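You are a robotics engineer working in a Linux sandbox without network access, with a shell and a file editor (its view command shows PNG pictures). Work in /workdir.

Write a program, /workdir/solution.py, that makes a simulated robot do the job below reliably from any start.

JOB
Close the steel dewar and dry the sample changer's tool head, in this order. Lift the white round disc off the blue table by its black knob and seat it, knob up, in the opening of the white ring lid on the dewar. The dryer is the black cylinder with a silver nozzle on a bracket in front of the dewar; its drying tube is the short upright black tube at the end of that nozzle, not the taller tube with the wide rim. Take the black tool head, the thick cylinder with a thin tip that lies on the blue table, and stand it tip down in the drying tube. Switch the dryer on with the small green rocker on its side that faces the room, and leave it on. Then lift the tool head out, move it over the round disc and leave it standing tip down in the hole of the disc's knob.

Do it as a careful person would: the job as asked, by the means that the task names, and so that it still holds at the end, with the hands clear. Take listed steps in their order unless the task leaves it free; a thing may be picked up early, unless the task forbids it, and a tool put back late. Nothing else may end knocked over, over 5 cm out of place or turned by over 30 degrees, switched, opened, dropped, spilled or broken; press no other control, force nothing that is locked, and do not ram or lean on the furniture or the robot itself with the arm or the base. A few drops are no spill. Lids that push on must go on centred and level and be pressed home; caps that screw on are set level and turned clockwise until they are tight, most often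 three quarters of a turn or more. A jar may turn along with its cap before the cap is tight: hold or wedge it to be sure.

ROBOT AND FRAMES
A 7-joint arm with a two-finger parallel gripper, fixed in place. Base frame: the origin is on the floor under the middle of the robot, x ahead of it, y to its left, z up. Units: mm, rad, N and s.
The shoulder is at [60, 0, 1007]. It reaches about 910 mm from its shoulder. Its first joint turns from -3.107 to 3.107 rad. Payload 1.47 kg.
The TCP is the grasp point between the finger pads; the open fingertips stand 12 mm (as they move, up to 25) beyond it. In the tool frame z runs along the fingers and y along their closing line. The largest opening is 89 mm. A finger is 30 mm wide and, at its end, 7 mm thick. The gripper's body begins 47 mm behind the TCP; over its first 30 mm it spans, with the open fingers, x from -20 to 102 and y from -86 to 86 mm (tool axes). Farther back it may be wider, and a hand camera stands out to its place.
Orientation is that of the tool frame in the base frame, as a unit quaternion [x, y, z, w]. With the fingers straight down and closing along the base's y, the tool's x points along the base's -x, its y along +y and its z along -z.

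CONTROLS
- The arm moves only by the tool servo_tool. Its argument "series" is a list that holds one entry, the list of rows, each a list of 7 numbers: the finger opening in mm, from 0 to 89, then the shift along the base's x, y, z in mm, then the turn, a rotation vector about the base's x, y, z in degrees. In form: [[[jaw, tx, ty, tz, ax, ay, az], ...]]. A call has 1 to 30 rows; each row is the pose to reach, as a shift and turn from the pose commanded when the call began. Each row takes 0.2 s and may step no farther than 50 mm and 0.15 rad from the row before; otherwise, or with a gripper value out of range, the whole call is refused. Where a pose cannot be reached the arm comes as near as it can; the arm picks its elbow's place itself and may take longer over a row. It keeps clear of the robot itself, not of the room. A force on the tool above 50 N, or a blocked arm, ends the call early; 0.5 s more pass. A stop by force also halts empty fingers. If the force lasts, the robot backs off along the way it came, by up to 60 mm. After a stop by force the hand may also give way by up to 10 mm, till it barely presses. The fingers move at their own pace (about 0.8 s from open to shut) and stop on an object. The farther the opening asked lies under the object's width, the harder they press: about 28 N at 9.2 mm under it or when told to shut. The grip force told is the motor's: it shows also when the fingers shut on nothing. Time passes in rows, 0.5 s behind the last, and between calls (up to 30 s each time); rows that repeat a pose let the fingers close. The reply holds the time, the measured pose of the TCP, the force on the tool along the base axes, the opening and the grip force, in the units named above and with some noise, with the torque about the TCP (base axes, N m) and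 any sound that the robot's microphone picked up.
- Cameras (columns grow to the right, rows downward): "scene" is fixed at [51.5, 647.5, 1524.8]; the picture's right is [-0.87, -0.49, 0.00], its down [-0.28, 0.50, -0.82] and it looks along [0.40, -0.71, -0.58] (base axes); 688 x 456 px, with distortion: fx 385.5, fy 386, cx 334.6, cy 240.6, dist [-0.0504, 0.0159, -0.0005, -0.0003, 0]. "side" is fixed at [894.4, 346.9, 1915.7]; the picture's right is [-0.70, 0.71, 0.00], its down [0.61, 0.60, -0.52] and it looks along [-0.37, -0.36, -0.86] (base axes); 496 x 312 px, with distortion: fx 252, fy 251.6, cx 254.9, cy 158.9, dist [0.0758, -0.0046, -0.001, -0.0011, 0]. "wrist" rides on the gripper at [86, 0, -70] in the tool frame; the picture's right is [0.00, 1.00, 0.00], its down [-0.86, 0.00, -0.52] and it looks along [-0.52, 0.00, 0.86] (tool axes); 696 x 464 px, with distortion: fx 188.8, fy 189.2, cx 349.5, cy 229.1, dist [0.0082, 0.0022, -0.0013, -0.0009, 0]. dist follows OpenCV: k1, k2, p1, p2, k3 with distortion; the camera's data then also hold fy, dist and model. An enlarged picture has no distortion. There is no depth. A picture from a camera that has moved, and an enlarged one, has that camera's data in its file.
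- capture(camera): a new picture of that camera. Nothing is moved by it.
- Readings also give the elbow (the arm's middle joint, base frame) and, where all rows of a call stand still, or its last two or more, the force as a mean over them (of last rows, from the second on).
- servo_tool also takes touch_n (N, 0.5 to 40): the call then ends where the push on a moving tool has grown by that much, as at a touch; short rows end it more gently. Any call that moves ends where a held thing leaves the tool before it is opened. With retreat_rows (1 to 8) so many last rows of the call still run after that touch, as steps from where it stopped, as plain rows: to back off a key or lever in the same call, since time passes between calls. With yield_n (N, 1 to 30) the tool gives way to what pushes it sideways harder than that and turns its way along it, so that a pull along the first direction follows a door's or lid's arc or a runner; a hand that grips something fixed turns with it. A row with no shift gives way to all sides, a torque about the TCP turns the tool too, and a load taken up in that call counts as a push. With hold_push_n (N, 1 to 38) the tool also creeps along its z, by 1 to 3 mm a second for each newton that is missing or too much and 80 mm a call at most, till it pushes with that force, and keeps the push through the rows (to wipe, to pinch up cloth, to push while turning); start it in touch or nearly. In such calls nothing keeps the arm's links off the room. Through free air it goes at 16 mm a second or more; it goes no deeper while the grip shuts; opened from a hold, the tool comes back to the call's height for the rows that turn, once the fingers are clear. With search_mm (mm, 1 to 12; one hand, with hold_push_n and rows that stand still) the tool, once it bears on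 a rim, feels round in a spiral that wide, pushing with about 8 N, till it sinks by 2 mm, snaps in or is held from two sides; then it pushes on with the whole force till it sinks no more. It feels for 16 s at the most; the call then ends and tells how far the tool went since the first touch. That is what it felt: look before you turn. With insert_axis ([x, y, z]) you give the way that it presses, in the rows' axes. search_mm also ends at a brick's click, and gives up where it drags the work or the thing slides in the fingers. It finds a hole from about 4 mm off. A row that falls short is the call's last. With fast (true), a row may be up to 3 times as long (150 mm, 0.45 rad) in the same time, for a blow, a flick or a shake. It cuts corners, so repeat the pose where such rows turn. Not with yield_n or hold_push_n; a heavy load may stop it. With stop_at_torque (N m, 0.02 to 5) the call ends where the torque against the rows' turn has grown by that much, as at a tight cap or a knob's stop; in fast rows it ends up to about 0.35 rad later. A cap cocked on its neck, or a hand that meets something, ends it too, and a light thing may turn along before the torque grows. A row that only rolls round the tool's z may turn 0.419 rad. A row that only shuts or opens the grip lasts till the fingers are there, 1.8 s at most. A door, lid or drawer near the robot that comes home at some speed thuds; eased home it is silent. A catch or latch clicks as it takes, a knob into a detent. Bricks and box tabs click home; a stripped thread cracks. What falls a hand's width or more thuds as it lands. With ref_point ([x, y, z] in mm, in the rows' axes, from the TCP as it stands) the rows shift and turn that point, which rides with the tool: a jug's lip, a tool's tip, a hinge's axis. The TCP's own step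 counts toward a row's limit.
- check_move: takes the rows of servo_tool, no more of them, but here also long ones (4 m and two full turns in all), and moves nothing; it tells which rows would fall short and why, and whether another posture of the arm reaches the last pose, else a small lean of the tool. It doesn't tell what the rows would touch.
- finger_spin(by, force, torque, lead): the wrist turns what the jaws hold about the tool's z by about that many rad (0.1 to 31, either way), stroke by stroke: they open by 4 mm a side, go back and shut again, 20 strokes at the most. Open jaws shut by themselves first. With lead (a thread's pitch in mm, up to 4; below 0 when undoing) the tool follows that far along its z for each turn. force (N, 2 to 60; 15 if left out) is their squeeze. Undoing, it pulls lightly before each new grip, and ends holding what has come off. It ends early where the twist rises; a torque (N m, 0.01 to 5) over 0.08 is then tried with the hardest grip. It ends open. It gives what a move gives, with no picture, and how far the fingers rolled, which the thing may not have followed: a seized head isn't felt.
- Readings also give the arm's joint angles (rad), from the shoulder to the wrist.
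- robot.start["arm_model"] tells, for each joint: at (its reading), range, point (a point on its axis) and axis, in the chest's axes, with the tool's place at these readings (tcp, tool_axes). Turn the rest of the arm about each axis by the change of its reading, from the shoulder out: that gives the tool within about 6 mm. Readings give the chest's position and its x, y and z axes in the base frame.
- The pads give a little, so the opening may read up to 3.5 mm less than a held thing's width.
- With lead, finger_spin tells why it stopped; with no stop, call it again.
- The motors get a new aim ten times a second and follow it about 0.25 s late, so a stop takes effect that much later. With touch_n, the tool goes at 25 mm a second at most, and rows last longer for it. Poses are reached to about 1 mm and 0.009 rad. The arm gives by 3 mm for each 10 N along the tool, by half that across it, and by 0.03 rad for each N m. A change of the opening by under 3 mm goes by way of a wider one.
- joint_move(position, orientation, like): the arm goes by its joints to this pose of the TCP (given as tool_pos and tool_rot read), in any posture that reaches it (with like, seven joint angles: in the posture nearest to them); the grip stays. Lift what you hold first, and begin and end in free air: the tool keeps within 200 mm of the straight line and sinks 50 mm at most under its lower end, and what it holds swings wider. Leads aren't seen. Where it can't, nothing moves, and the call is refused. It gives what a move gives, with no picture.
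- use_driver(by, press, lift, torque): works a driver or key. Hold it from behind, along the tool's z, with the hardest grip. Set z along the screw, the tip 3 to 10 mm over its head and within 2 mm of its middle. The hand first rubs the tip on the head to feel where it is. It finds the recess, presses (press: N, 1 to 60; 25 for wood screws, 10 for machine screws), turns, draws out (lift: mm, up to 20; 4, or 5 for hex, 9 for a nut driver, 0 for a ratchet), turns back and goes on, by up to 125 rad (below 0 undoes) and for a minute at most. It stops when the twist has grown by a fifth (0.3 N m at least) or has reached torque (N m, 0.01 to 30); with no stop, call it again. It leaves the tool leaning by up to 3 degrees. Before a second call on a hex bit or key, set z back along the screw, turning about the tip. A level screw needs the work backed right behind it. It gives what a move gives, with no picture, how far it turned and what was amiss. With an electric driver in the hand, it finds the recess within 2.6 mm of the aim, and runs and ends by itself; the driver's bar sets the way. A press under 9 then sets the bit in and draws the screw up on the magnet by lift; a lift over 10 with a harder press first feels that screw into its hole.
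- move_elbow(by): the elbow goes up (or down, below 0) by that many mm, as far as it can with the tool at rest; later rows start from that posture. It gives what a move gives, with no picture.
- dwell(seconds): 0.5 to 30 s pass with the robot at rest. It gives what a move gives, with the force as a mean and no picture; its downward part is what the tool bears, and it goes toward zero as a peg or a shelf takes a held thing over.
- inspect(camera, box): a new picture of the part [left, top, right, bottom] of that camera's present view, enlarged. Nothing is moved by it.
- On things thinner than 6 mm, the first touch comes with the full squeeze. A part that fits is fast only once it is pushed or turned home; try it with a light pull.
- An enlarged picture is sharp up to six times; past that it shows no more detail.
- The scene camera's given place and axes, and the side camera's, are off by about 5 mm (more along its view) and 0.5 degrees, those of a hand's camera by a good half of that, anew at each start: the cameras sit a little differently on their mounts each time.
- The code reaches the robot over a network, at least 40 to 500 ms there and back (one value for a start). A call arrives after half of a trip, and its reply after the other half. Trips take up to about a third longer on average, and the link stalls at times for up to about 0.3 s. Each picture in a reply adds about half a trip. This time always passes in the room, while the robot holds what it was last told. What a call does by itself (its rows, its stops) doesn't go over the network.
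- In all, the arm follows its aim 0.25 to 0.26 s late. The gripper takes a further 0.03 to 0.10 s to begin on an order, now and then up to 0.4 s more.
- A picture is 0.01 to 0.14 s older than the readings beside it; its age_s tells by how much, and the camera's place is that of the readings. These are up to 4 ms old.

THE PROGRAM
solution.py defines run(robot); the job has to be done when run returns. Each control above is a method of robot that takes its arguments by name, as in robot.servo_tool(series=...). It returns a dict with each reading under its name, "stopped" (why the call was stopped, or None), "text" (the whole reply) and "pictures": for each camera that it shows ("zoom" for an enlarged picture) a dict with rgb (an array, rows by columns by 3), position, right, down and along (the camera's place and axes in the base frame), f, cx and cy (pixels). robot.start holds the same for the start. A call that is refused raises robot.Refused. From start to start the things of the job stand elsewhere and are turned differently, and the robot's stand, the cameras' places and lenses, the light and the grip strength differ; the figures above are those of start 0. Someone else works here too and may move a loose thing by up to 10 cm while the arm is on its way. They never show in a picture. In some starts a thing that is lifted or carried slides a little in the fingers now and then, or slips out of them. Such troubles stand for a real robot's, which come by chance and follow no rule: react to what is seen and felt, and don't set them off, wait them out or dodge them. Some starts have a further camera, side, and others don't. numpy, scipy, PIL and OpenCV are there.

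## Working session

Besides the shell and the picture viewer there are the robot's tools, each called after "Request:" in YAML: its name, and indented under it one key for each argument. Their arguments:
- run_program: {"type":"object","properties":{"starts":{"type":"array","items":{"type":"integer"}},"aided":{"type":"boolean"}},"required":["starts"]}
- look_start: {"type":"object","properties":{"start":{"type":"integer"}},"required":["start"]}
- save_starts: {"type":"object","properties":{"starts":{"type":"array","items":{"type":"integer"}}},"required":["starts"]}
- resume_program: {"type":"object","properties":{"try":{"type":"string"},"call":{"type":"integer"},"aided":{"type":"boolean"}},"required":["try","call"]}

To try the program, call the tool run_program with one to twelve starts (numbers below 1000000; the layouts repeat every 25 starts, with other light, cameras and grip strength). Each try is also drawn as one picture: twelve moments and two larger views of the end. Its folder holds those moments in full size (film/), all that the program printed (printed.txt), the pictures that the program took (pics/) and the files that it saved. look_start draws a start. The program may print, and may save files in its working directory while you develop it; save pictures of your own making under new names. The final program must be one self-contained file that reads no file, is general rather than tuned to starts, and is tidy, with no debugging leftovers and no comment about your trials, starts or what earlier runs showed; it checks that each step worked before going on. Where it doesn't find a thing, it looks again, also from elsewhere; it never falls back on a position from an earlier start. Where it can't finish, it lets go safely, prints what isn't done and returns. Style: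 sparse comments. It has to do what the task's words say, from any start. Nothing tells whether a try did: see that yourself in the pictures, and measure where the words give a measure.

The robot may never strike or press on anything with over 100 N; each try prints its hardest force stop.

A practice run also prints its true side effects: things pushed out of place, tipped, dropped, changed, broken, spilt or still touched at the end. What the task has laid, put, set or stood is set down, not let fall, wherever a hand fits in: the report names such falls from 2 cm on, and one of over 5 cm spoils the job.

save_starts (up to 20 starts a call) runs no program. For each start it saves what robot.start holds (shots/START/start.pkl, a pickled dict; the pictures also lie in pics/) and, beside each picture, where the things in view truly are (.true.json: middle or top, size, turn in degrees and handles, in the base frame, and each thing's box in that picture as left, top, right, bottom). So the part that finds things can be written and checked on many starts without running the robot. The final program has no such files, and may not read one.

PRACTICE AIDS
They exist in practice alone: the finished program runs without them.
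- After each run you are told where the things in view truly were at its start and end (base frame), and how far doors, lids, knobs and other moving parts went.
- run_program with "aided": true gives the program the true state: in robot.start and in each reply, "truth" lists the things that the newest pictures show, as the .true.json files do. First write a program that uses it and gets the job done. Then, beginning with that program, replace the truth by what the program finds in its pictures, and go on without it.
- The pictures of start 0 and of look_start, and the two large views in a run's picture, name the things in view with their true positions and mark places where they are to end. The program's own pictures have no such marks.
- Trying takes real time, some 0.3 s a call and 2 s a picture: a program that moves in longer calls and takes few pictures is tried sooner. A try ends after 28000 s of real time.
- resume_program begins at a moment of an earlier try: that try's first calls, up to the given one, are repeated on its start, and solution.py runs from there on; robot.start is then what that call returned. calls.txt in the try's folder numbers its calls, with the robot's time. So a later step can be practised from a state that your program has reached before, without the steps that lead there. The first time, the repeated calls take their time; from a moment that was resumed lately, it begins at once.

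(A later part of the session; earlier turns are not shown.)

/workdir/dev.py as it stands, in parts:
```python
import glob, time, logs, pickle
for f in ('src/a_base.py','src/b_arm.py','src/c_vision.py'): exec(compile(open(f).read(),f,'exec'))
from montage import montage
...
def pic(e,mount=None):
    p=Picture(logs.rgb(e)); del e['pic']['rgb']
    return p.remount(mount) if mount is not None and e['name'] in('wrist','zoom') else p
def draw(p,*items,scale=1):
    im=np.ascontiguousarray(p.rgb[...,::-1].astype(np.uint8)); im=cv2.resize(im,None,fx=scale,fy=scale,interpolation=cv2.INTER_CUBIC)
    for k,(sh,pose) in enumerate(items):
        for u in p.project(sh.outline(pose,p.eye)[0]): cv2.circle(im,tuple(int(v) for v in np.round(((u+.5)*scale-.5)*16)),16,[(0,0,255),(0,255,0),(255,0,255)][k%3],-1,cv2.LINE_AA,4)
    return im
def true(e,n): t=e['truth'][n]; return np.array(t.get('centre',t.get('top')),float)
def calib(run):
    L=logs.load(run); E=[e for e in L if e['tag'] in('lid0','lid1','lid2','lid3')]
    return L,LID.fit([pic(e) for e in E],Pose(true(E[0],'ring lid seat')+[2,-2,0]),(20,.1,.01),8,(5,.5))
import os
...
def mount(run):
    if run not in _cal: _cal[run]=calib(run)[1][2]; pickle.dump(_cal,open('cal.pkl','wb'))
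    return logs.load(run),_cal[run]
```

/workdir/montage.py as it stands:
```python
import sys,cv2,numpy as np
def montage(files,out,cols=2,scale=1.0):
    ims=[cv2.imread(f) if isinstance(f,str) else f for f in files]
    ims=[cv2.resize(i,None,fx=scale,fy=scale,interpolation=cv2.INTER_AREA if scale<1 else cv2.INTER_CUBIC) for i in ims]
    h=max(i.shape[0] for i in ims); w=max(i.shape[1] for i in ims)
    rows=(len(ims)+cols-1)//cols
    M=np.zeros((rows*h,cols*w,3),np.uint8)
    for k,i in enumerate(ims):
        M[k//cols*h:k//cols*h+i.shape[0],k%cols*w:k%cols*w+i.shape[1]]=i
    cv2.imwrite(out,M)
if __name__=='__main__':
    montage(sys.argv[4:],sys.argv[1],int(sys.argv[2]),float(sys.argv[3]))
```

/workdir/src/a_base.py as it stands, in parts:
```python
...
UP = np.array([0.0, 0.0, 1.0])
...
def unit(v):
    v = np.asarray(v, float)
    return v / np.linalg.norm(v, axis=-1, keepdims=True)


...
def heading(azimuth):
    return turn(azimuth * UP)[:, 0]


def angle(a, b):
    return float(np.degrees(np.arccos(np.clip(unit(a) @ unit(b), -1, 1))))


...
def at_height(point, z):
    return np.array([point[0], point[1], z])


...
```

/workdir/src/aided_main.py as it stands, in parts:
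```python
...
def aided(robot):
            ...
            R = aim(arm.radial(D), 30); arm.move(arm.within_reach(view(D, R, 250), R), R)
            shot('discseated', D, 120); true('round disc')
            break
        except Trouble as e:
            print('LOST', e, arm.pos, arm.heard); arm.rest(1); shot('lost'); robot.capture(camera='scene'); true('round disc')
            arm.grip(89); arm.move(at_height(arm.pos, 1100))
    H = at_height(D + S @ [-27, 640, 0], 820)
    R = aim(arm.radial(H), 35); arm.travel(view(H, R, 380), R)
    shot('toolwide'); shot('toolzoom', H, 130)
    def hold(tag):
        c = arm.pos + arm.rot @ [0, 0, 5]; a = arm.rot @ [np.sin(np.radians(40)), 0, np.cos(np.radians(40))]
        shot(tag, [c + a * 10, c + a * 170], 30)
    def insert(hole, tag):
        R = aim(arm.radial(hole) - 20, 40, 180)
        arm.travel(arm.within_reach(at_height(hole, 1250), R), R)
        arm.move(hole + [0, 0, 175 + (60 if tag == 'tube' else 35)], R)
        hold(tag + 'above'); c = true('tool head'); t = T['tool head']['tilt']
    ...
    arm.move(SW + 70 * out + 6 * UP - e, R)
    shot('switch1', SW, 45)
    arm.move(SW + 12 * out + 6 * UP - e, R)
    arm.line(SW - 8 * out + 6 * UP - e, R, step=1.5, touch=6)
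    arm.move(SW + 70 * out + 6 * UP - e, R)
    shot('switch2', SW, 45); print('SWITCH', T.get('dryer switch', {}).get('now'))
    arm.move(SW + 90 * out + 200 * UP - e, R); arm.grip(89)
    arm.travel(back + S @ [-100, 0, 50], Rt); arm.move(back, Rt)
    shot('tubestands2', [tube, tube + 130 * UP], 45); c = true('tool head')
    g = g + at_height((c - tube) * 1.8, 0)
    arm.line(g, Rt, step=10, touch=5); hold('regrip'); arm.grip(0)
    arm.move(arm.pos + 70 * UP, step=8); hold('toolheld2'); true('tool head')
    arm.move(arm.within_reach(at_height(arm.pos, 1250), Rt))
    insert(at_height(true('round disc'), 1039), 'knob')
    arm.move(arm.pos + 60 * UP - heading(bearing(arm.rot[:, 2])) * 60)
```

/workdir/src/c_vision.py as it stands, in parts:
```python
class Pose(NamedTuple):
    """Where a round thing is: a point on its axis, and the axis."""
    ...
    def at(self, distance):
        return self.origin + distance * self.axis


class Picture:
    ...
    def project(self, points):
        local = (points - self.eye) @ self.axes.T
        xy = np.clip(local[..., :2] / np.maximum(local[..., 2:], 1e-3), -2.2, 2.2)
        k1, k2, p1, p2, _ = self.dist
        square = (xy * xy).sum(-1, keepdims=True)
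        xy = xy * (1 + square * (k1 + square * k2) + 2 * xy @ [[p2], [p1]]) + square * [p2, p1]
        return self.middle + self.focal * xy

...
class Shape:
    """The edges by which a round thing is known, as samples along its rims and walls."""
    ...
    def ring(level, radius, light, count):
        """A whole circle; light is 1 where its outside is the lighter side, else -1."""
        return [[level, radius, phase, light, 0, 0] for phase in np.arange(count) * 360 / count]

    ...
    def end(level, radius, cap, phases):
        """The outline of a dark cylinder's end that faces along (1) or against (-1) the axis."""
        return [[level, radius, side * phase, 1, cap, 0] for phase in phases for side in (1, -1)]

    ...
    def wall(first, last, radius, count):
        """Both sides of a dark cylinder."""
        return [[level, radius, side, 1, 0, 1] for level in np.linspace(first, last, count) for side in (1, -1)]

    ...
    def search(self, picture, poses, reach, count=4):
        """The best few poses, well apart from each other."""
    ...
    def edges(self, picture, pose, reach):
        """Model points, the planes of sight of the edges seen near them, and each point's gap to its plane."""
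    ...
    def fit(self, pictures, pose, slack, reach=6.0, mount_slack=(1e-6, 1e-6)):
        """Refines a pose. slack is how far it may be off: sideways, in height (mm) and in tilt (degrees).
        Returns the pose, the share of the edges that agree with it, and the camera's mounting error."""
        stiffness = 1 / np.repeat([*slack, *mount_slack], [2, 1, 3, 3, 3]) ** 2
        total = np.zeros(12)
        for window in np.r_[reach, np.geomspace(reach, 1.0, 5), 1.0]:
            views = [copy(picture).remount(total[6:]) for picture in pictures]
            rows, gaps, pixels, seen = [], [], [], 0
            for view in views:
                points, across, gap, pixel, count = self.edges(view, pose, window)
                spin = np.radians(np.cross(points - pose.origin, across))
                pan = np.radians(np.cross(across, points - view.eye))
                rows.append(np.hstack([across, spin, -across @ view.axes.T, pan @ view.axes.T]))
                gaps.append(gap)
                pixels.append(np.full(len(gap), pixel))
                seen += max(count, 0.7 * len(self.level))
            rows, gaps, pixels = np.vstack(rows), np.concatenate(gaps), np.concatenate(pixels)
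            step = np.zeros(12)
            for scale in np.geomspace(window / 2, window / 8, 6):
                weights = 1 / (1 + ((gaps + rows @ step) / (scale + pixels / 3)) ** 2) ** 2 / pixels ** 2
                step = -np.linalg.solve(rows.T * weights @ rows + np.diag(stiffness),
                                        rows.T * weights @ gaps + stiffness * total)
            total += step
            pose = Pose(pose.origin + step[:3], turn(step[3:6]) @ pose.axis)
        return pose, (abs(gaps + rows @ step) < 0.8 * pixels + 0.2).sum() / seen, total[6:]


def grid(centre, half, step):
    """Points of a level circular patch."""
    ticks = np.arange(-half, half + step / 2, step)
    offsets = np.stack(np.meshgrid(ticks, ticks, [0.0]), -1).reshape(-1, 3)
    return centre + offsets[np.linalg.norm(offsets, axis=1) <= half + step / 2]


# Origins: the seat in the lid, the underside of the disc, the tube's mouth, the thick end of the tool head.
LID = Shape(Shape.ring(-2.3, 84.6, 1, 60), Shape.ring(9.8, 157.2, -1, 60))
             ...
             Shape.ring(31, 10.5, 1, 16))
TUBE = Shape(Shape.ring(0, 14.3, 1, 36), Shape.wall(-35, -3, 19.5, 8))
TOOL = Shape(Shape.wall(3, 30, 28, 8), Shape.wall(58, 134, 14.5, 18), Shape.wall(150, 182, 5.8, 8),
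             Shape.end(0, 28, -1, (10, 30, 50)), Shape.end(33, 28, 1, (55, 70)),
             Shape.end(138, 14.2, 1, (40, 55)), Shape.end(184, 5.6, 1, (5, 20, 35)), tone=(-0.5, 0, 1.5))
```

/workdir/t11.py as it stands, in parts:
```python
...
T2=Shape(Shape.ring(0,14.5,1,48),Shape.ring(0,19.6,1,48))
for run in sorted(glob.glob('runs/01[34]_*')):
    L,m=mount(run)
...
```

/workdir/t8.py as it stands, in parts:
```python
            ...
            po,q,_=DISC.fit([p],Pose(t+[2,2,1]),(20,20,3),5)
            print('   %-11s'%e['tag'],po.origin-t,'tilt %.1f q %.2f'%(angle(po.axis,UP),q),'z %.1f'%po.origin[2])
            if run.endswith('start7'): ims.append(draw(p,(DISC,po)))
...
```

View /workdir/v/a.png

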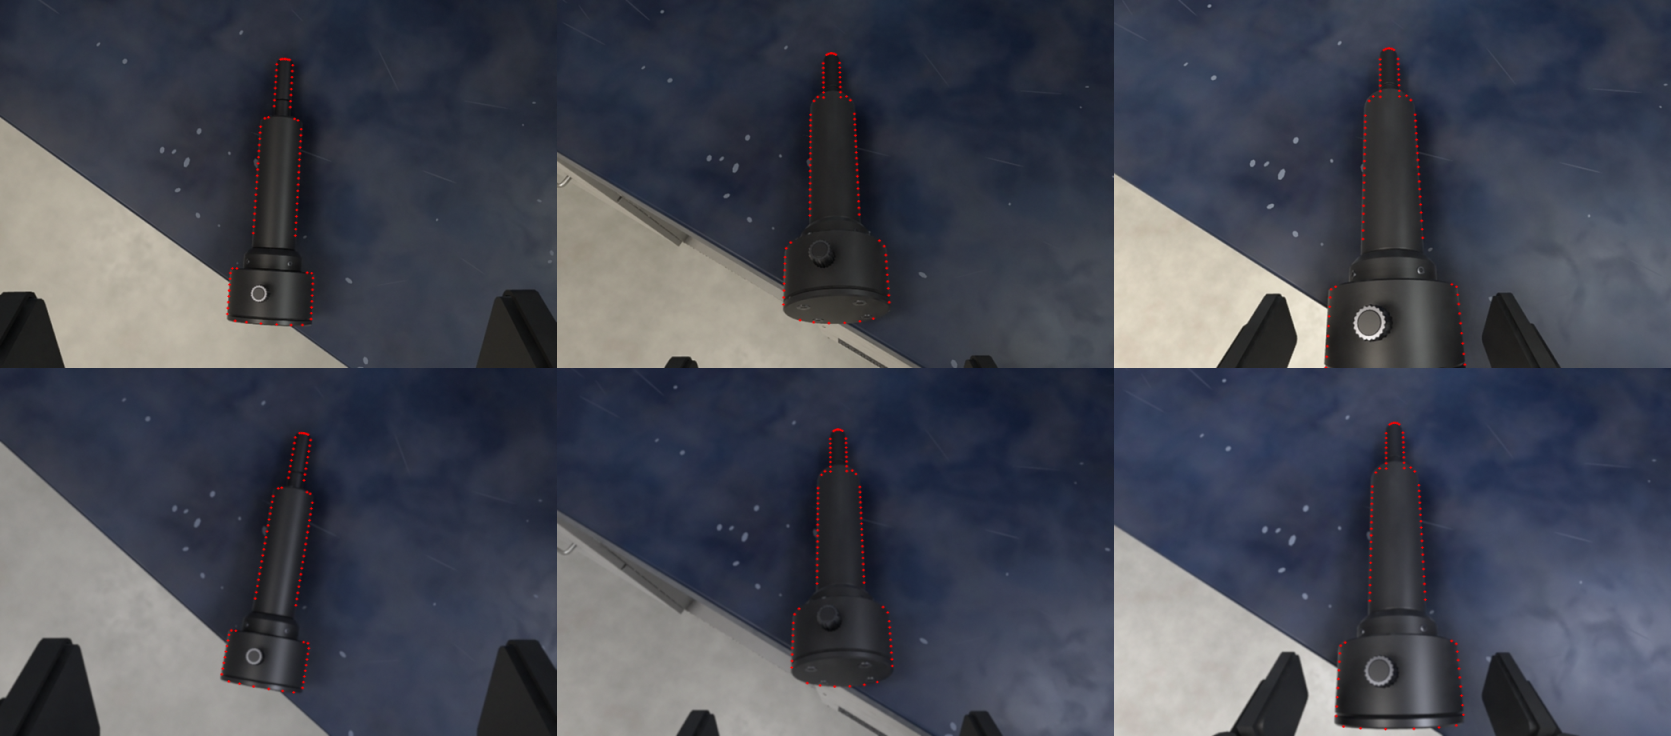

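```bash
cd /workdir && python3 - <<'E'
s=open('src/c_vision.py').read()
s=s.replace("TUBE = Shape(Shape.ring(0, 14.3, 1, 36), Shape.wall(-35, -3, 19.5, 8))","TUBE = Shape(Shape.ring(0, 14.5, 1, 36), Shape.ring(0, 19.8, 1, 24))")
open('src/c_vision.py','w').write(s)
E
cat > t12.py <<'E'
from dev import *
import warnings; warnings.simplefilter('ignore')
d=np.array([28.1,14.0,5.65,-.6,33,138.5,184.])
def parts(d): return [Shape.wall(3,30,d[0],8),Shape.wall(58,134,d[1],18),Shape.wall(150,182,d[2],8),Shape.end(d[3],d[0],-1,(10,30,50)),Shape.end(d[4],d[0],1,(55,70)),Shape.end(d[5],d[1],1,(40,55)),Shape.end(d[6],d[2],1,(5,20,35))]
sets=[]
for run in sorted(glob.glob('runs/01[34]_*')):
    L,m=mount(run)
    E=[e for e in L if e['tag'] in('toolzoom','toolpre','toolat')]
    if len(E)<3: continue
    c=true(E[0],'tool head'); az=E[0]['truth']['tool head']['yaw']+90+31.2
    a=heading(az)*np.cos(np.radians(7))-UP*np.sin(np.radians(7)); sets.append([run,'lie',[pic(e,m) for e in E],Pose(c-92.5*a-4*UP,a),c])
    for tags in (('tubestands','tubestands2','regrip'),('knobin','knobstands')):
        E=[e for e in L if e['tag'] in tags]
        if len(E)<2 or E[-1]['truth']['tool head']['tilt']>2 or true(E[-1],'tool head')[2]<900: continue
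        c=true(E[0],'tool head'); sets.append([run,tags[0],[pic(e,m) for e in E],Pose(c+92.5*UP,-UP),c])
for it in range(4):
    T=Shape(*parts(d),tone=TOOL.tone); G={}
    for s in sets:
        s[3],q,_=T.fit(s[2],s[3],(20,20,10),5 if it==0 else 2)
        for p in s[2]: G.setdefault(s[1],[]).append([np.median(Shape(k,tone=TOOL.tone).edges(p,s[3],1.5)[2]) for k in parts(d)])
        if it==3: print(s[0],s[1],s[3].origin[2].round(1),s[3].at(184)[2].round(1),s[3].at(92.5)-s[4],'tilt %.1f q %.2f'%(angle(s[3].axis,-UP),q))
    for k in G: print(k,np.nanmedian(G[k],0))
    g=np.nanmedian(sum(G.values(),[]),0); d=d-g*[1,1,1,-1,1,1,0]; print(d)
ims=[draw(p,(T,s[3])) for s in sets if s[1]!='lie' and s[0].endswith('3') for p in s[2]]
montage(ims[:6],'v/a.png',3,.8)
E
python3 t12.py
```

```text
lie [ 0.1   0.06  0.   -0.    0.15 -0.23  0.06]
tubestands [ 0.06 -0.19 -0.39 -0.02 -0.02  0.28  1.65]
knobin [ 0.05 -0.07 -0.91  0.35 -0.01 -0.02   nan]
[ 28.02  14.05   5.77  -0.62  32.98 138.61 184.  ]
lie [ 0.09  0.06  0.13 -0.03  0.1  -0.23  0.02]
tubestands [ 0.04 -0.14 -0.63  0.07  0.02  0.28  1.05]
knobin [-0.08 -0.07 -1.22  0.36 -0.03 -0.09   nan]
[ 27.98  14.09   5.88  -0.57  32.96 138.67 184.  ]
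lie [ 0.03  0.1   0.23 -0.06  0.1  -0.23  0.02]
tubestands [ 0.04 -0.13 -0.2   0.07 -0.    0.28  0.6 ]
knobin [ 0.11 -0.07  0.11 -0.77 -0.03 -0.23 -0.44]
[ 27.94  14.09   5.75  -0.58  32.93 138.75 184.  ]
runs/013_start0 lie 833.6 810.6 [ 0.55 -0.07 -2.95] tilt 82.8 q 0.84
runs/013_start0 tubestands 1067.7 883.8 [0.27 2.21 0.22] tilt 1.9 q 0.71
runs/013_start0 knobin 1179.1 995.2 [-1.14  2.03 -0.33] tilt 2.0 q 0.61
runs/013_start19 lie 833.9 810.6 [ 1.12  0.75 -2.83] tilt 82.7 q 0.88
runs/014_start3 lie 832.3 809.9 [ 0.43  0.52 -3.98] tilt 83.0 q 0.85
runs/014_start3 tubestands 1068.0 884.1 [-0.78  1.88  0.54] tilt 2.3 q 0.70
runs/014_start3 knobin 1184.1 1000.1 [-1.49  0.74  4.61] tilt 1.7 q 0.53
runs/014_start7 lie 832.7 809.7 [ 0.98 -1.17 -3.84] tilt 82.8 q 0.82
runs/014_start7 tubestands 1068.1 884.2 [0.25 1.24 0.64] tilt 2.4 q 0.68
runs/014_start9 lie 832.9 809.6 [ 1.06  0.19 -3.8 ] tilt 82.7 q 0.85
runs/014_start9 tubestands 1068.1 884.2 [-0.26  0.63  0.64] tilt 2.0 q 0.68
runs/014_start9 knobin 1184.0 1000.1 [-2.56 -0.18  4.54] tilt 0.9 q 0.56
lie [ 0.    0.1   0.14 -0.06  0.09 -0.09 -0.02]
tubestands [ 0.04 -0.13 -0.57  0.07  0.01  0.34  0.6 ]
knobin [ 0.12 -0.05 -0.71  0.13 -0.05 -0.2  -0.21]
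[ 27.91  14.05   5.73  -0.56  32.91 138.83 184.  ]
```

View /workdir/v/a.png

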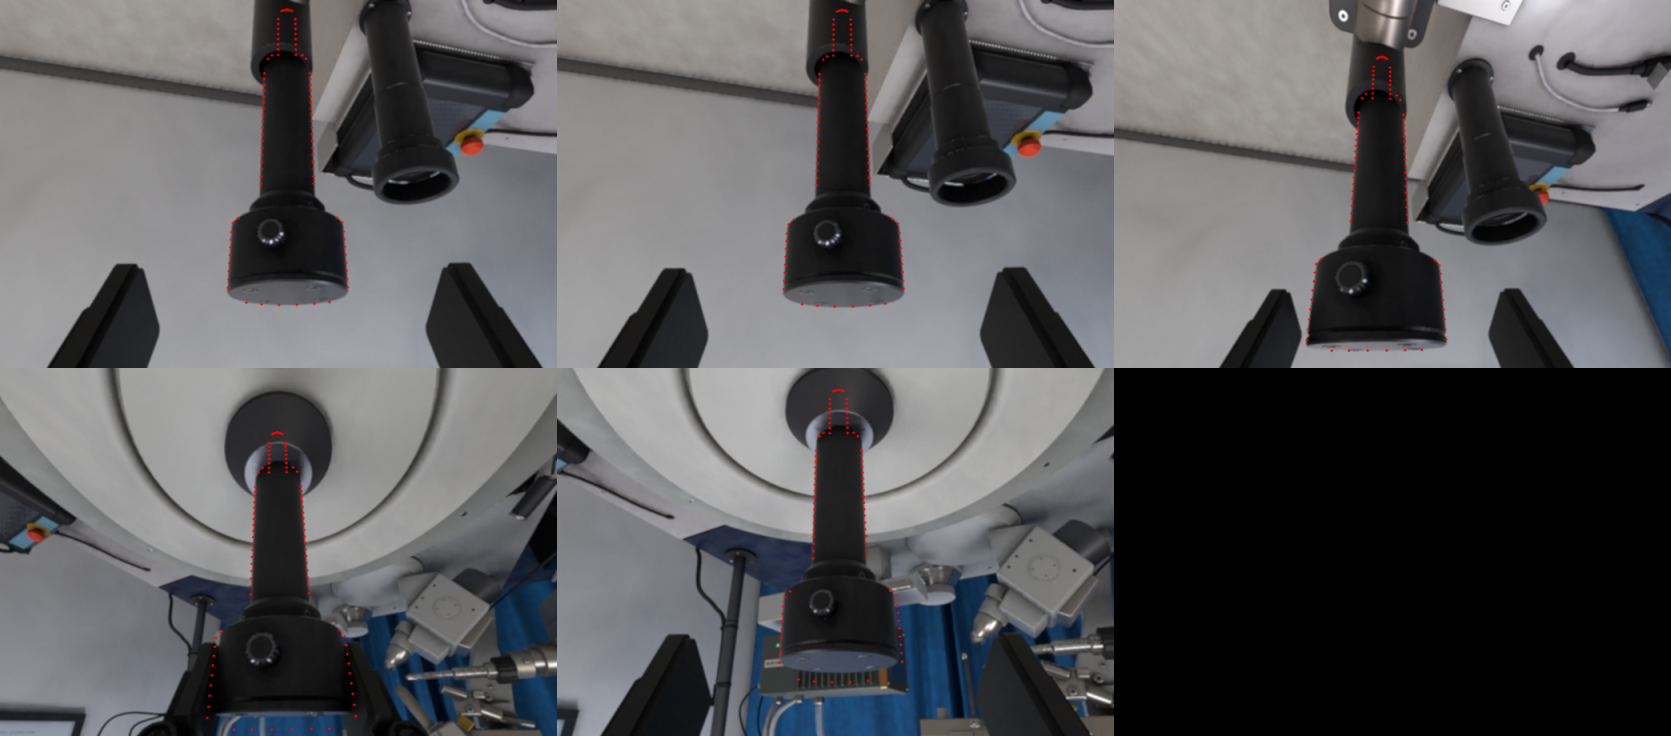

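```bash
cd /workdir && python3 - <<'E'
s=open('src/c_vision.py').read()
a=s.index("# Origins:")
s=s[:a]+'''# Origins: the seat in the lid, the underside of the disc, the tube's mouth, the shoulder behind the tool's tip.
LID = Shape(Shape.ring(-2.3, 84.6, 1, 60), Shape.ring(9.8, 157.2, -1, 60))
KNOB_EDGES = Shape.ring(11.9, 35.8, 1, 32) + Shape.ring(31, 21.4, -1, 24) + Shape.ring(31, 10.5, 1, 16)
DISC = Shape(KNOB_EDGES, Shape.ring(6.6, 95, -1, 48))
TUBE = Shape(Shape.ring(0, 14.5, 1, 36), Shape.ring(0, 19.8, 1, 24))
SHAFT_EDGES = (Shape.end(-139.5, 28, -1, (10, 30, 50)) + Shape.wall(-136, -109, 28, 9)
               + Shape.end(-106, 28, 1, (55, 62, 70)) + Shape.wall(-81, -5, 14.1, 18))
TIP_EDGES = Shape.end(-0.2, 14.1, 1, (40, 48, 55)) + Shape.wall(11, 43, 5.7, 9) + Shape.end(45, 5.7, 1, (5, 20, 35))
NOT_BLACK = (-0.5, 0, 1.5)
TOOL = Shape(SHAFT_EDGES, TIP_EDGES, tone=NOT_BLACK)
STANDING_TOOL = Shape(SHAFT_EDGES, tone=NOT_BLACK)
'''
s=s.replace("sideways, in height (mm) and in tilt (degrees)","sideways, in height, in tilt and in heading")
s=s.replace("[2, 1, 3, 3, 3]","[2, 1, 2, 1, 3, 3]")
open('src/c_vision.py','w').write(s)
s=open('dev.py').read()
s=s.replace("(20,.1,.01)","(20,.1,.01,.01)")
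open('dev.py','w').write(s)
E
cat > t13.py <<'E'
from dev import *
ims=[]
def best(sh,p,poses,reach,slack):
    c=sh.search(p,poses,reach,6); out=sorted([sh.fit([p],k,slack,reach+1)[:2] for k in c],key=lambda o:-o[1]); return out
for run in sorted(glob.glob('runs/01[34]_*')):
    L,m=mount(run)
    for e in L:
        tag=e['tag']; t0=time.time()
        if tag in('toolheld','tubeabove','tubeabove2','tubenear','toolheld2','knobabove','knobabove2','knobnear'):
            if e['last']['opening']<40: continue
            p=pic(e,m); pos=np.array(e['last']['tool_pos']); R=Rotation.from_quat(e['last']['tool_rot']).as_matrix()
            th,x,z=np.mgrid[15:65:1.5,-20:21:3,-15:30:3].reshape(3,-1); ax=np.c_[np.sin(np.radians(th)),0*th,np.cos(np.radians(th))]
            out=best(TOOL,p,Pose(pos+(np.c_[x,0*x,z]+123*ax)@R.T,ax@R.T),2.5,(20,20,10,10)); po,q=out[0]
            a=po.axis@R; c=true(e,'tool head')
            print(run[5:],'%-10s'%tag,'head',(po.at(-123)-pos)@R,'th %.1f side %.1f'%(np.degrees(np.arctan2(a[0],a[2])),np.degrees(a[1])),'tilt %.1f/%d'%(angle(po.axis,-UP),e['truth']['tool head']['tilt']),'dc',(po.at(-47)-c)@R,np.array([o[1] for o in out[:4]]),'%.1fs'%(time.time()-t0))
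            if tag=='knobnear' or q<.6: ims.append(draw(p,(TOOL,po)))
        if tag in('tubestands','regrip','knobstands'):
            c=true(e,'tool head')
            if c[2]<900: continue
            p=pic(e,m); hole=at_height(true(e,'drying tube'),927) if tag!='knobstands' else at_height(true(e,'round disc'),1039)
            ax=unit(grid(-139*UP,30,2.5))
            out=best(STANDING_TOOL,p,Pose(hole,ax),2.5,(4,1,10,10))
            if not out: print(run,tag,'none'); continue
            po,q=out[0]
            print(run[5:],'%-10s'%tag,po.origin-hole,'tilt %.1f/%d'%(angle(po.axis,-UP),e['truth']['tool head']['tilt']),'dc',(po.at(-47)-c),np.array([o[1] for o in out[:4]]),'%.1fs'%(time.time()-t0))
            if tag=='knobstands': ims.append(draw(p,(STANDING_TOOL,po)))
montage(ims[:9],'v/a.png',3,.8)
E
python3 t13.py
```

```text
013_start0 toolheld   head [ 2.79 -0.51  3.54] th 39.1 side -0.1 tilt 82.1/83 dc [-0.65  0.59  1.31] [0.76 0.74 0.74 0.72] 1.2s
013_start0 tubeabove  head [ 3.17 -0.3  -3.79] th 38.1 side -0.2 tilt 2.0/1 dc [-1.67  0.28 -5.53] [0.81 0.76 0.73 0.7 ] 0.9s
013_start0 tubenear   head [ 8.2   0.35 -5.38] th 35.0 side -0.4 tilt 4.8/1 dc [ 0.58  1.14 -4.71] [0.78 0.78 0.76 0.65] 1.0s
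013_start0 tubestands [-2.33  7.1   1.16] tilt 3.2/0 dc [0.2  3.5  0.08] [0.91 0.82 0.8  0.8 ] 0.3s
013_start0 regrip     [-2.29  5.16  0.88] tilt 2.4/0 dc [ 0.19  2.27 -0.17] [0.85 0.85 0.85 0.25] 0.3s
013_start0 toolheld2  head [ 4.8  -0.08 -1.67] th 35.7 side 0.4 tilt 4.3/0 dc [ 0.82  0.86 -3.05] [0.77 0.77 0.73 0.73] 1.0s
013_start0 knobabove  head [-7.64  0.    3.89] th 44.2 side 0.6 tilt 3.9/1 dc [-3.49  0.81 -5.64] [0.83 0.66 0.65 0.62] 0.9s
013_start0 knobnear   head [-8.69  0.21  3.97] th 44.6 side 0.4 tilt 4.6/1 dc [-3.78  1.41 -5.03] [0.77 0.65 0.64 0.63] 1.0s
013_start0 knobstands [-3.86  6.75 -0.03] tilt 2.2/0 dc [-1.53  2.52 -0.07] [0.92 0.77 0.61 0.23] 0.2s
013_start19 toolheld   head [ 4.34 -0.23  2.13] th 39.4 side -0.4 tilt 82.2/83 dc [-0.5   0.19 -0.37] [0.78 0.78 0.75 0.74] 0.7s
013_start19 tubeabove  head [ 9.61 -0.06 -0.73] th 27.9 side -0.3 tilt 12.3/11 dc [-1.21  0.85 -6.58] [0.76 0.76 0.66 0.64] 0.7s
013_start19 tubenear   head [16.37 -0.06  3.69] th 24.1 side -0.2 tilt 15.9/11 dc [ 1.44  0.9  -0.37] [0.79 0.78 0.72 0.72] 0.8s
014_start3 toolheld   head [ 1.47 -0.26  5.16] th 39.6 side 0.0 tilt 82.7/83 dc [-1.49  0.53  2.  ] [0.76 0.74 0.74 0.74] 0.9s
014_start3 tubeabove  head [5.86 0.71 3.33] th 32.0 side -0.4 tilt 8.1/7 dc [-1.42  0.8  -4.08] [0.75 0.75 0.74 0.68] 0.8s
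014_start3 tubeabove2 head [ 5.76 -0.25  3.52] th 32.1 side -0.4 tilt 1.0/1 dc [-1.28  0.39 -4.08] [0.73 0.72 0.72 0.65] 1.0s
014_start3 tubenear   head [10.68  0.69  2.83] th 29.0 side -0.4 tilt 4.1/1 dc [ 0.24  1.4  -2.18] [0.66 0.62 0.62 0.61] 0.9s
014_start3 tubestands [0.17 4.54 1.85] tilt 2.1/0 dc [-0.4   1.58  0.82] [0.95 0.94 0.94 0.24] 0.2s
014_start3 regrip     [1.14 4.05 1.76] tilt 1.7/0 dc [0.31 1.28 0.74] [0.91 0.73 0.44 0.29] 0.2s
014_start3 toolheld2  head [6.37 0.07 4.81] th 33.2 side -0.6 tilt 0.6/2 dc [-1.54  1.55 -3.88] [0.65 0.65 0.64 0.61] 0.7s
014_start3 knobabove  head [4.97 0.51 4.41] th 33.5 side -0.7 tilt 6.7/6 dc [-1.99  1.56 -4.67] [0.71 0.71 0.71 0.7 ] 0.9s
014_start3 knobabove2 head [4.96 0.68 6.41] th 33.5 side -0.7 tilt 0.8/1 dc [-2.44  1.34 -3.57] [0.75 0.74 0.73 0.72] 1.0s
014_start3 knobnear   head [ 3.02  1.15 11.38] th 37.0 side -0.6 tilt 2.9/1 dc [-0.44  1.81  0.32] [0.67 0.65 0.65 0.64] 1.1s
014_start3 knobstands [-3.93 -0.14  0.86] tilt 3.4/0 dc [-1.23  1.68  0.77] [0.89 0.89 0.89 0.23] 0.3s
014_start7 toolheld   head [3.08 0.09 1.  ] th 38.8 side -0.1 tilt 81.7/83 dc [-1.49  1.81 -1.02] [0.79 0.79 0.78 0.78] 0.9s
014_start7 tubeabove  head [ 5.16 -0.35  1.36] th 34.6 side -0.2 tilt 5.6/5 dc [-2.8   0.59 -4.44] [0.71 0.71 0.71 0.71] 1.1s
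014_start7 tubeabove2 head [ 5.68 -0.22  1.83] th 34.3 side -0.1 tilt 0.7/1 dc [-2.71  0.42 -4.02] [0.73 0.72 0.72 0.72] 0.9s
014_start7 tubenear   head [14.39 -0.17  4.65] th 29.9 side -0.0 tilt 5.3/1 dc [0.71 0.89 2.4 ] [0.71 0.69 0.69 0.68] 1.1s
014_start7 tubestands [0.39 1.74 1.94] tilt 1.9/0 dc [0.56 0.17 0.91] [0.95 0.94 0.94 0.56] 0.2s
014_start7 regrip     [ 0.03  2.68 -1.01] tilt 2.4/0 dc [ 0.33  0.72 -2.05] [0.79 0.79 0.77 0.35] 0.2s
014_start7 toolheld2  head [ 8.   -0.14 -4.11] th 31.3 side 0.5 tilt 3.7/0 dc [-4.95  0.81 -6.6 ] [0.68 0.68 0.66 0.66] 0.9s
014_start7 knobabove  head [10.2  -0.31  4.94] th 33.5 side 0.0 tilt 6.6/5 dc [-1.59  0.33 -2.39] [0.78 0.77 0.77 0.77] 1.1s
014_start7 knobabove2 head [16.73 -0.22 11.58] th 31.0 side 0.3 tilt 4.0/0 dc [2.12 0.3  5.46] [0.76 0.76 0.75 0.74] 1.0s
014_start7 knobnear   head [15.56 -0.42  5.16] th 30.6 side 0.3 tilt 4.6/0 dc [-0.26  0.28 -0.27] [0.76 0.75 0.61 0.57] 1.1s
runs/014_start7 knobstands none
014_start9 toolheld   head [5.92 0.37 1.82] th 38.4 side -0.3 tilt 81.3/83 dc [-0.23  0.49  0.55] [0.78 0.75 0.74 0.74] 1.0s
014_start9 tubeabove  head [7.83 0.13 1.46] th 33.5 side -0.3 tilt 6.7/5 dc [-1.53  1.   -5.19] [0.76 0.75 0.72 0.72] 1.1s
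014_start9 tubeabove2 head [7.93 0.3  1.63] th 33.6 side -0.4 tilt 1.5/0 dc [-1.45  0.89 -5.01] [0.75 0.74 0.72 0.71] 0.7s
014_start9 tubenear   head [ 8.32  0.26 -6.67] th 30.6 side -0.4 tilt 4.5/0 dc [ -4.19   0.65 -11.36] [0.68 0.63 0.62 0.58] 1.0s
014_start9 tubestands [-0.95  1.54  2.21] tilt 1.9/0 dc [0.32 0.62 1.18] [0.97 0.95 0.94 0.21] 0.2s
014_start9 regrip     [-1.27  1.23  1.91] tilt 2.0/0 dc [0.12 0.35 0.88] [0.89 0.89 0.79 0.24] 0.2s
014_start9 toolheld2  head [ 7.73 -0.1  16.36] th 37.6 side -0.1 tilt 2.5/0 dc [ 0.13  0.71 -1.24] [0.77 0.7  0.69 0.68] 0.7s
014_start9 knobabove  head [15.49  0.82 28.8 ] th 35.3 side -0.2 tilt 4.6/5 dc [-2.63  1.61  1.8 ] [0.72 0.71 0.67 0.65] 0.8s
014_start9 knobabove2 head [23.61 -0.36 22.44] th 31.7 side 0.0 tilt 3.3/0 dc [ 2.18  0.39 -1.91] [0.69 0.61 0.58 0.58] 0.8s
014_start9 knobnear   head [14.22  0.33 29.05] th 38.4 side -0.2 tilt 3.4/0 dc [-0.48  0.67 -0.99] [0.74 0.69 0.65 0.62] 0.8s
014_start9 knobstands [-6.95  0.26  1.07] tilt 4.1/0 dc [-1.61 -0.15  0.95] [0.89 0.89 0.39 0.2 ] 0.2s
```

View /workdir/v/a.png

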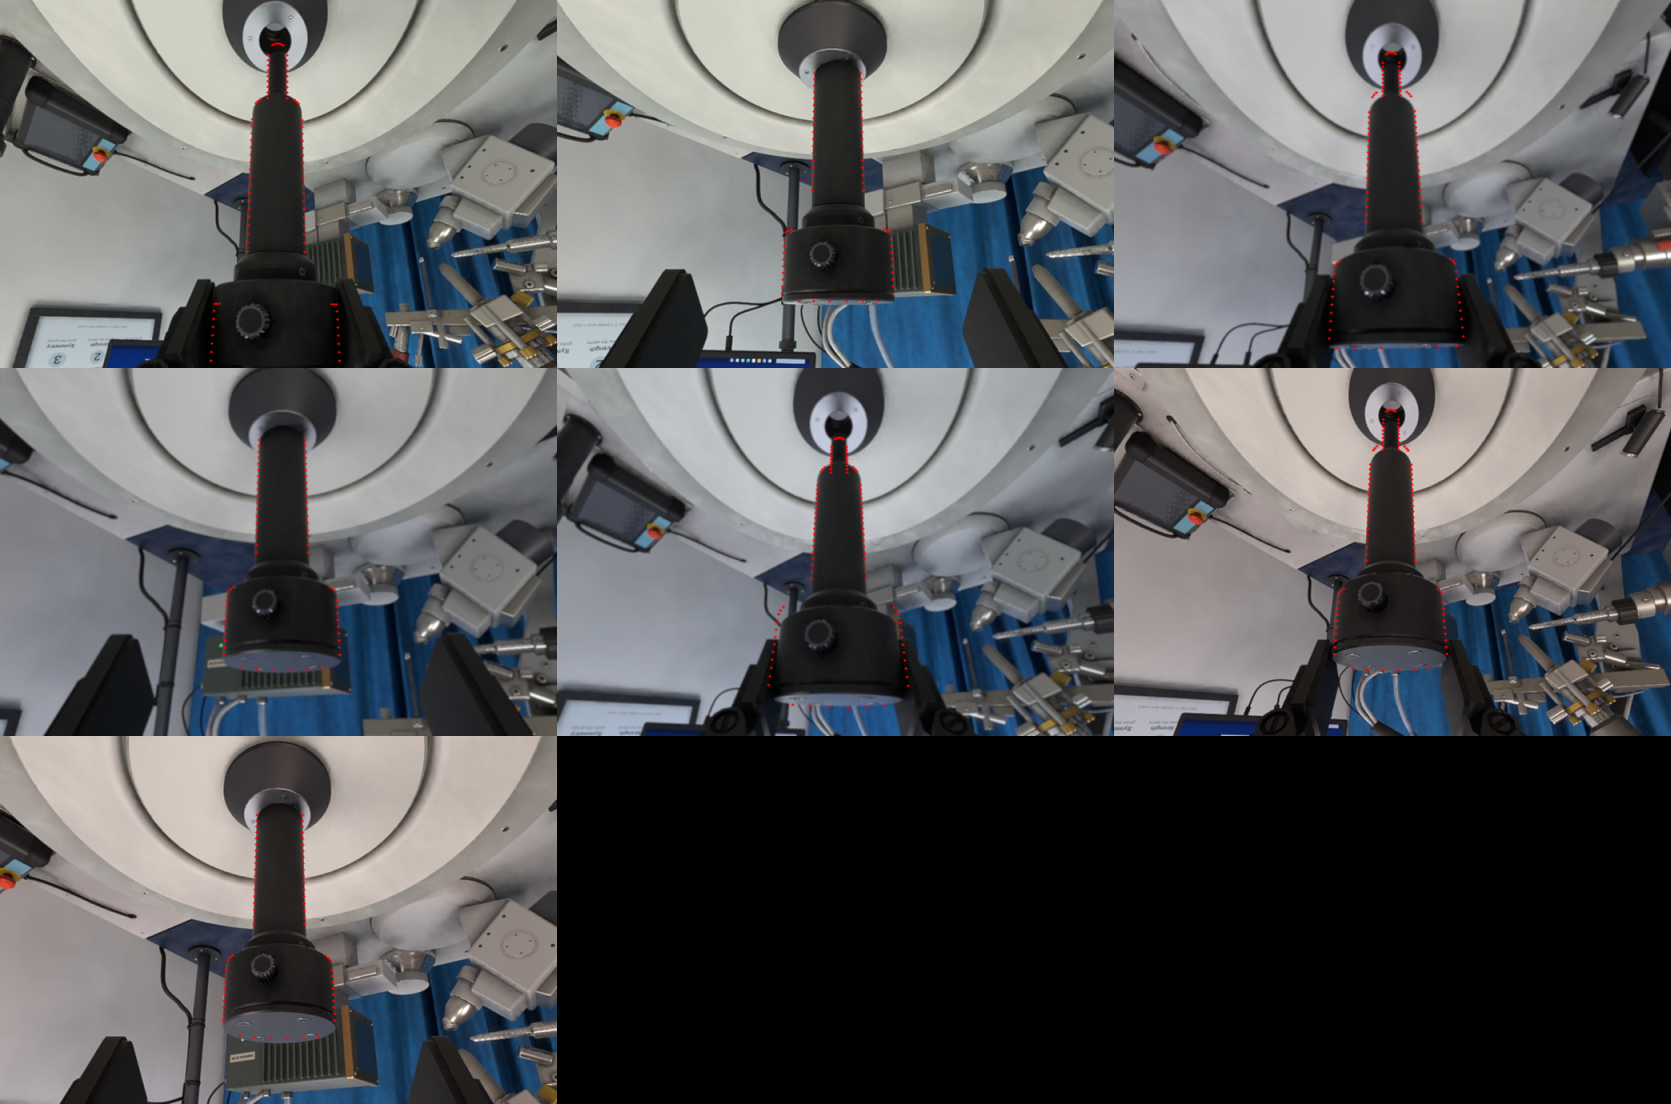

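```bash
cd /workdir && cat > t14.py <<'E'
from dev import *
ims=[]
for run in ('runs/014_start3','runs/014_start7','runs/014_start9'):
    L,m=mount(run)
    E=[e for e in L if e['tag'] in('tubestands','regrip')]; P=[pic(e,m) for e in E]
    po,q,_=STANDING_TOOL.fit(P,Pose(at_height(true(E[0],'tool head'),928),-UP),(10,3,.001,1),4)
    print(run,po.origin-true(E[0],'tool head'),q)
    for p in P:
        out=[]
        for s,r in [(-135,28),(-125,28),(-115,28),(-109,28),(-100,19.5),(-97,19.5)]+[(s,14.1) for s in range(-80,0,10)]:
            g=Shape(Shape.wall(s-1,s+1,r,3),tone=NOT_BLACK).edges(p,po,1.2)[2]
            out.append(r-g.mean() if len(g)==6 else np.nan)
        print(np.array(out))
p=P[0]; e=E[0]
uv=p.project(np.array([po.at(-145),po.at(5)])); im=draw(p,(STANDING_TOOL,po),scale=3)
a=im[int(uv[1,1]*3)-40:int(uv[0,1]*3)+60,int(uv[0,0]*3)-280:int(uv[0,0]*3)+280]
e=[e for e in L if e['tag']=='knobabove2'][0]; b=cv2.resize(pic(e).rgb[...,::-1].astype(np.uint8),None,fx=2.2,fy=2.2,interpolation=cv2.INTER_CUBIC)[:,480:1050]
g=lambda i:(255*(i/255.)**.6).astype(np.uint8)
montage([g(a),g(b)],'v/a.png',2,1)
E
python3 t14.py
```

```text
runs/014_start3 [  2.02   0.28 -46.89] 0.7272727272727273
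[27.92 27.99 27.96 27.96   nan 19.64 14.54 14.56 14.51 14.52 14.48 14.51 14.2  14.3 ]
[27.7  27.93 27.93 27.94   nan 19.61 14.46 14.53 14.5  14.65 14.42 14.37 14.55 13.9 ]
runs/014_start7 [  0.72  -2.28 -46.61] 0.7121212121212122
[27.96 28.   28.   27.97   nan 19.53 14.55 14.53 14.53 14.49 14.49 14.47 14.07 14.54]
[27.78 27.99 27.95 27.94   nan 19.56 14.52 14.51 14.56 14.51 14.07 14.47 14.42 14.58]
runs/014_start9 [  2.33  -0.88 -46.34] 0.7803030303030303
[27.97 28.03 28.02 27.99   nan 19.61 14.56 14.58 14.58 14.57 14.61 14.59 14.48 14.2 ]
[27.74 27.94 27.93 27.92   nan 19.57 14.59 14.57 14.58 14.55 13.97 14.51 14.51 13.82]
```

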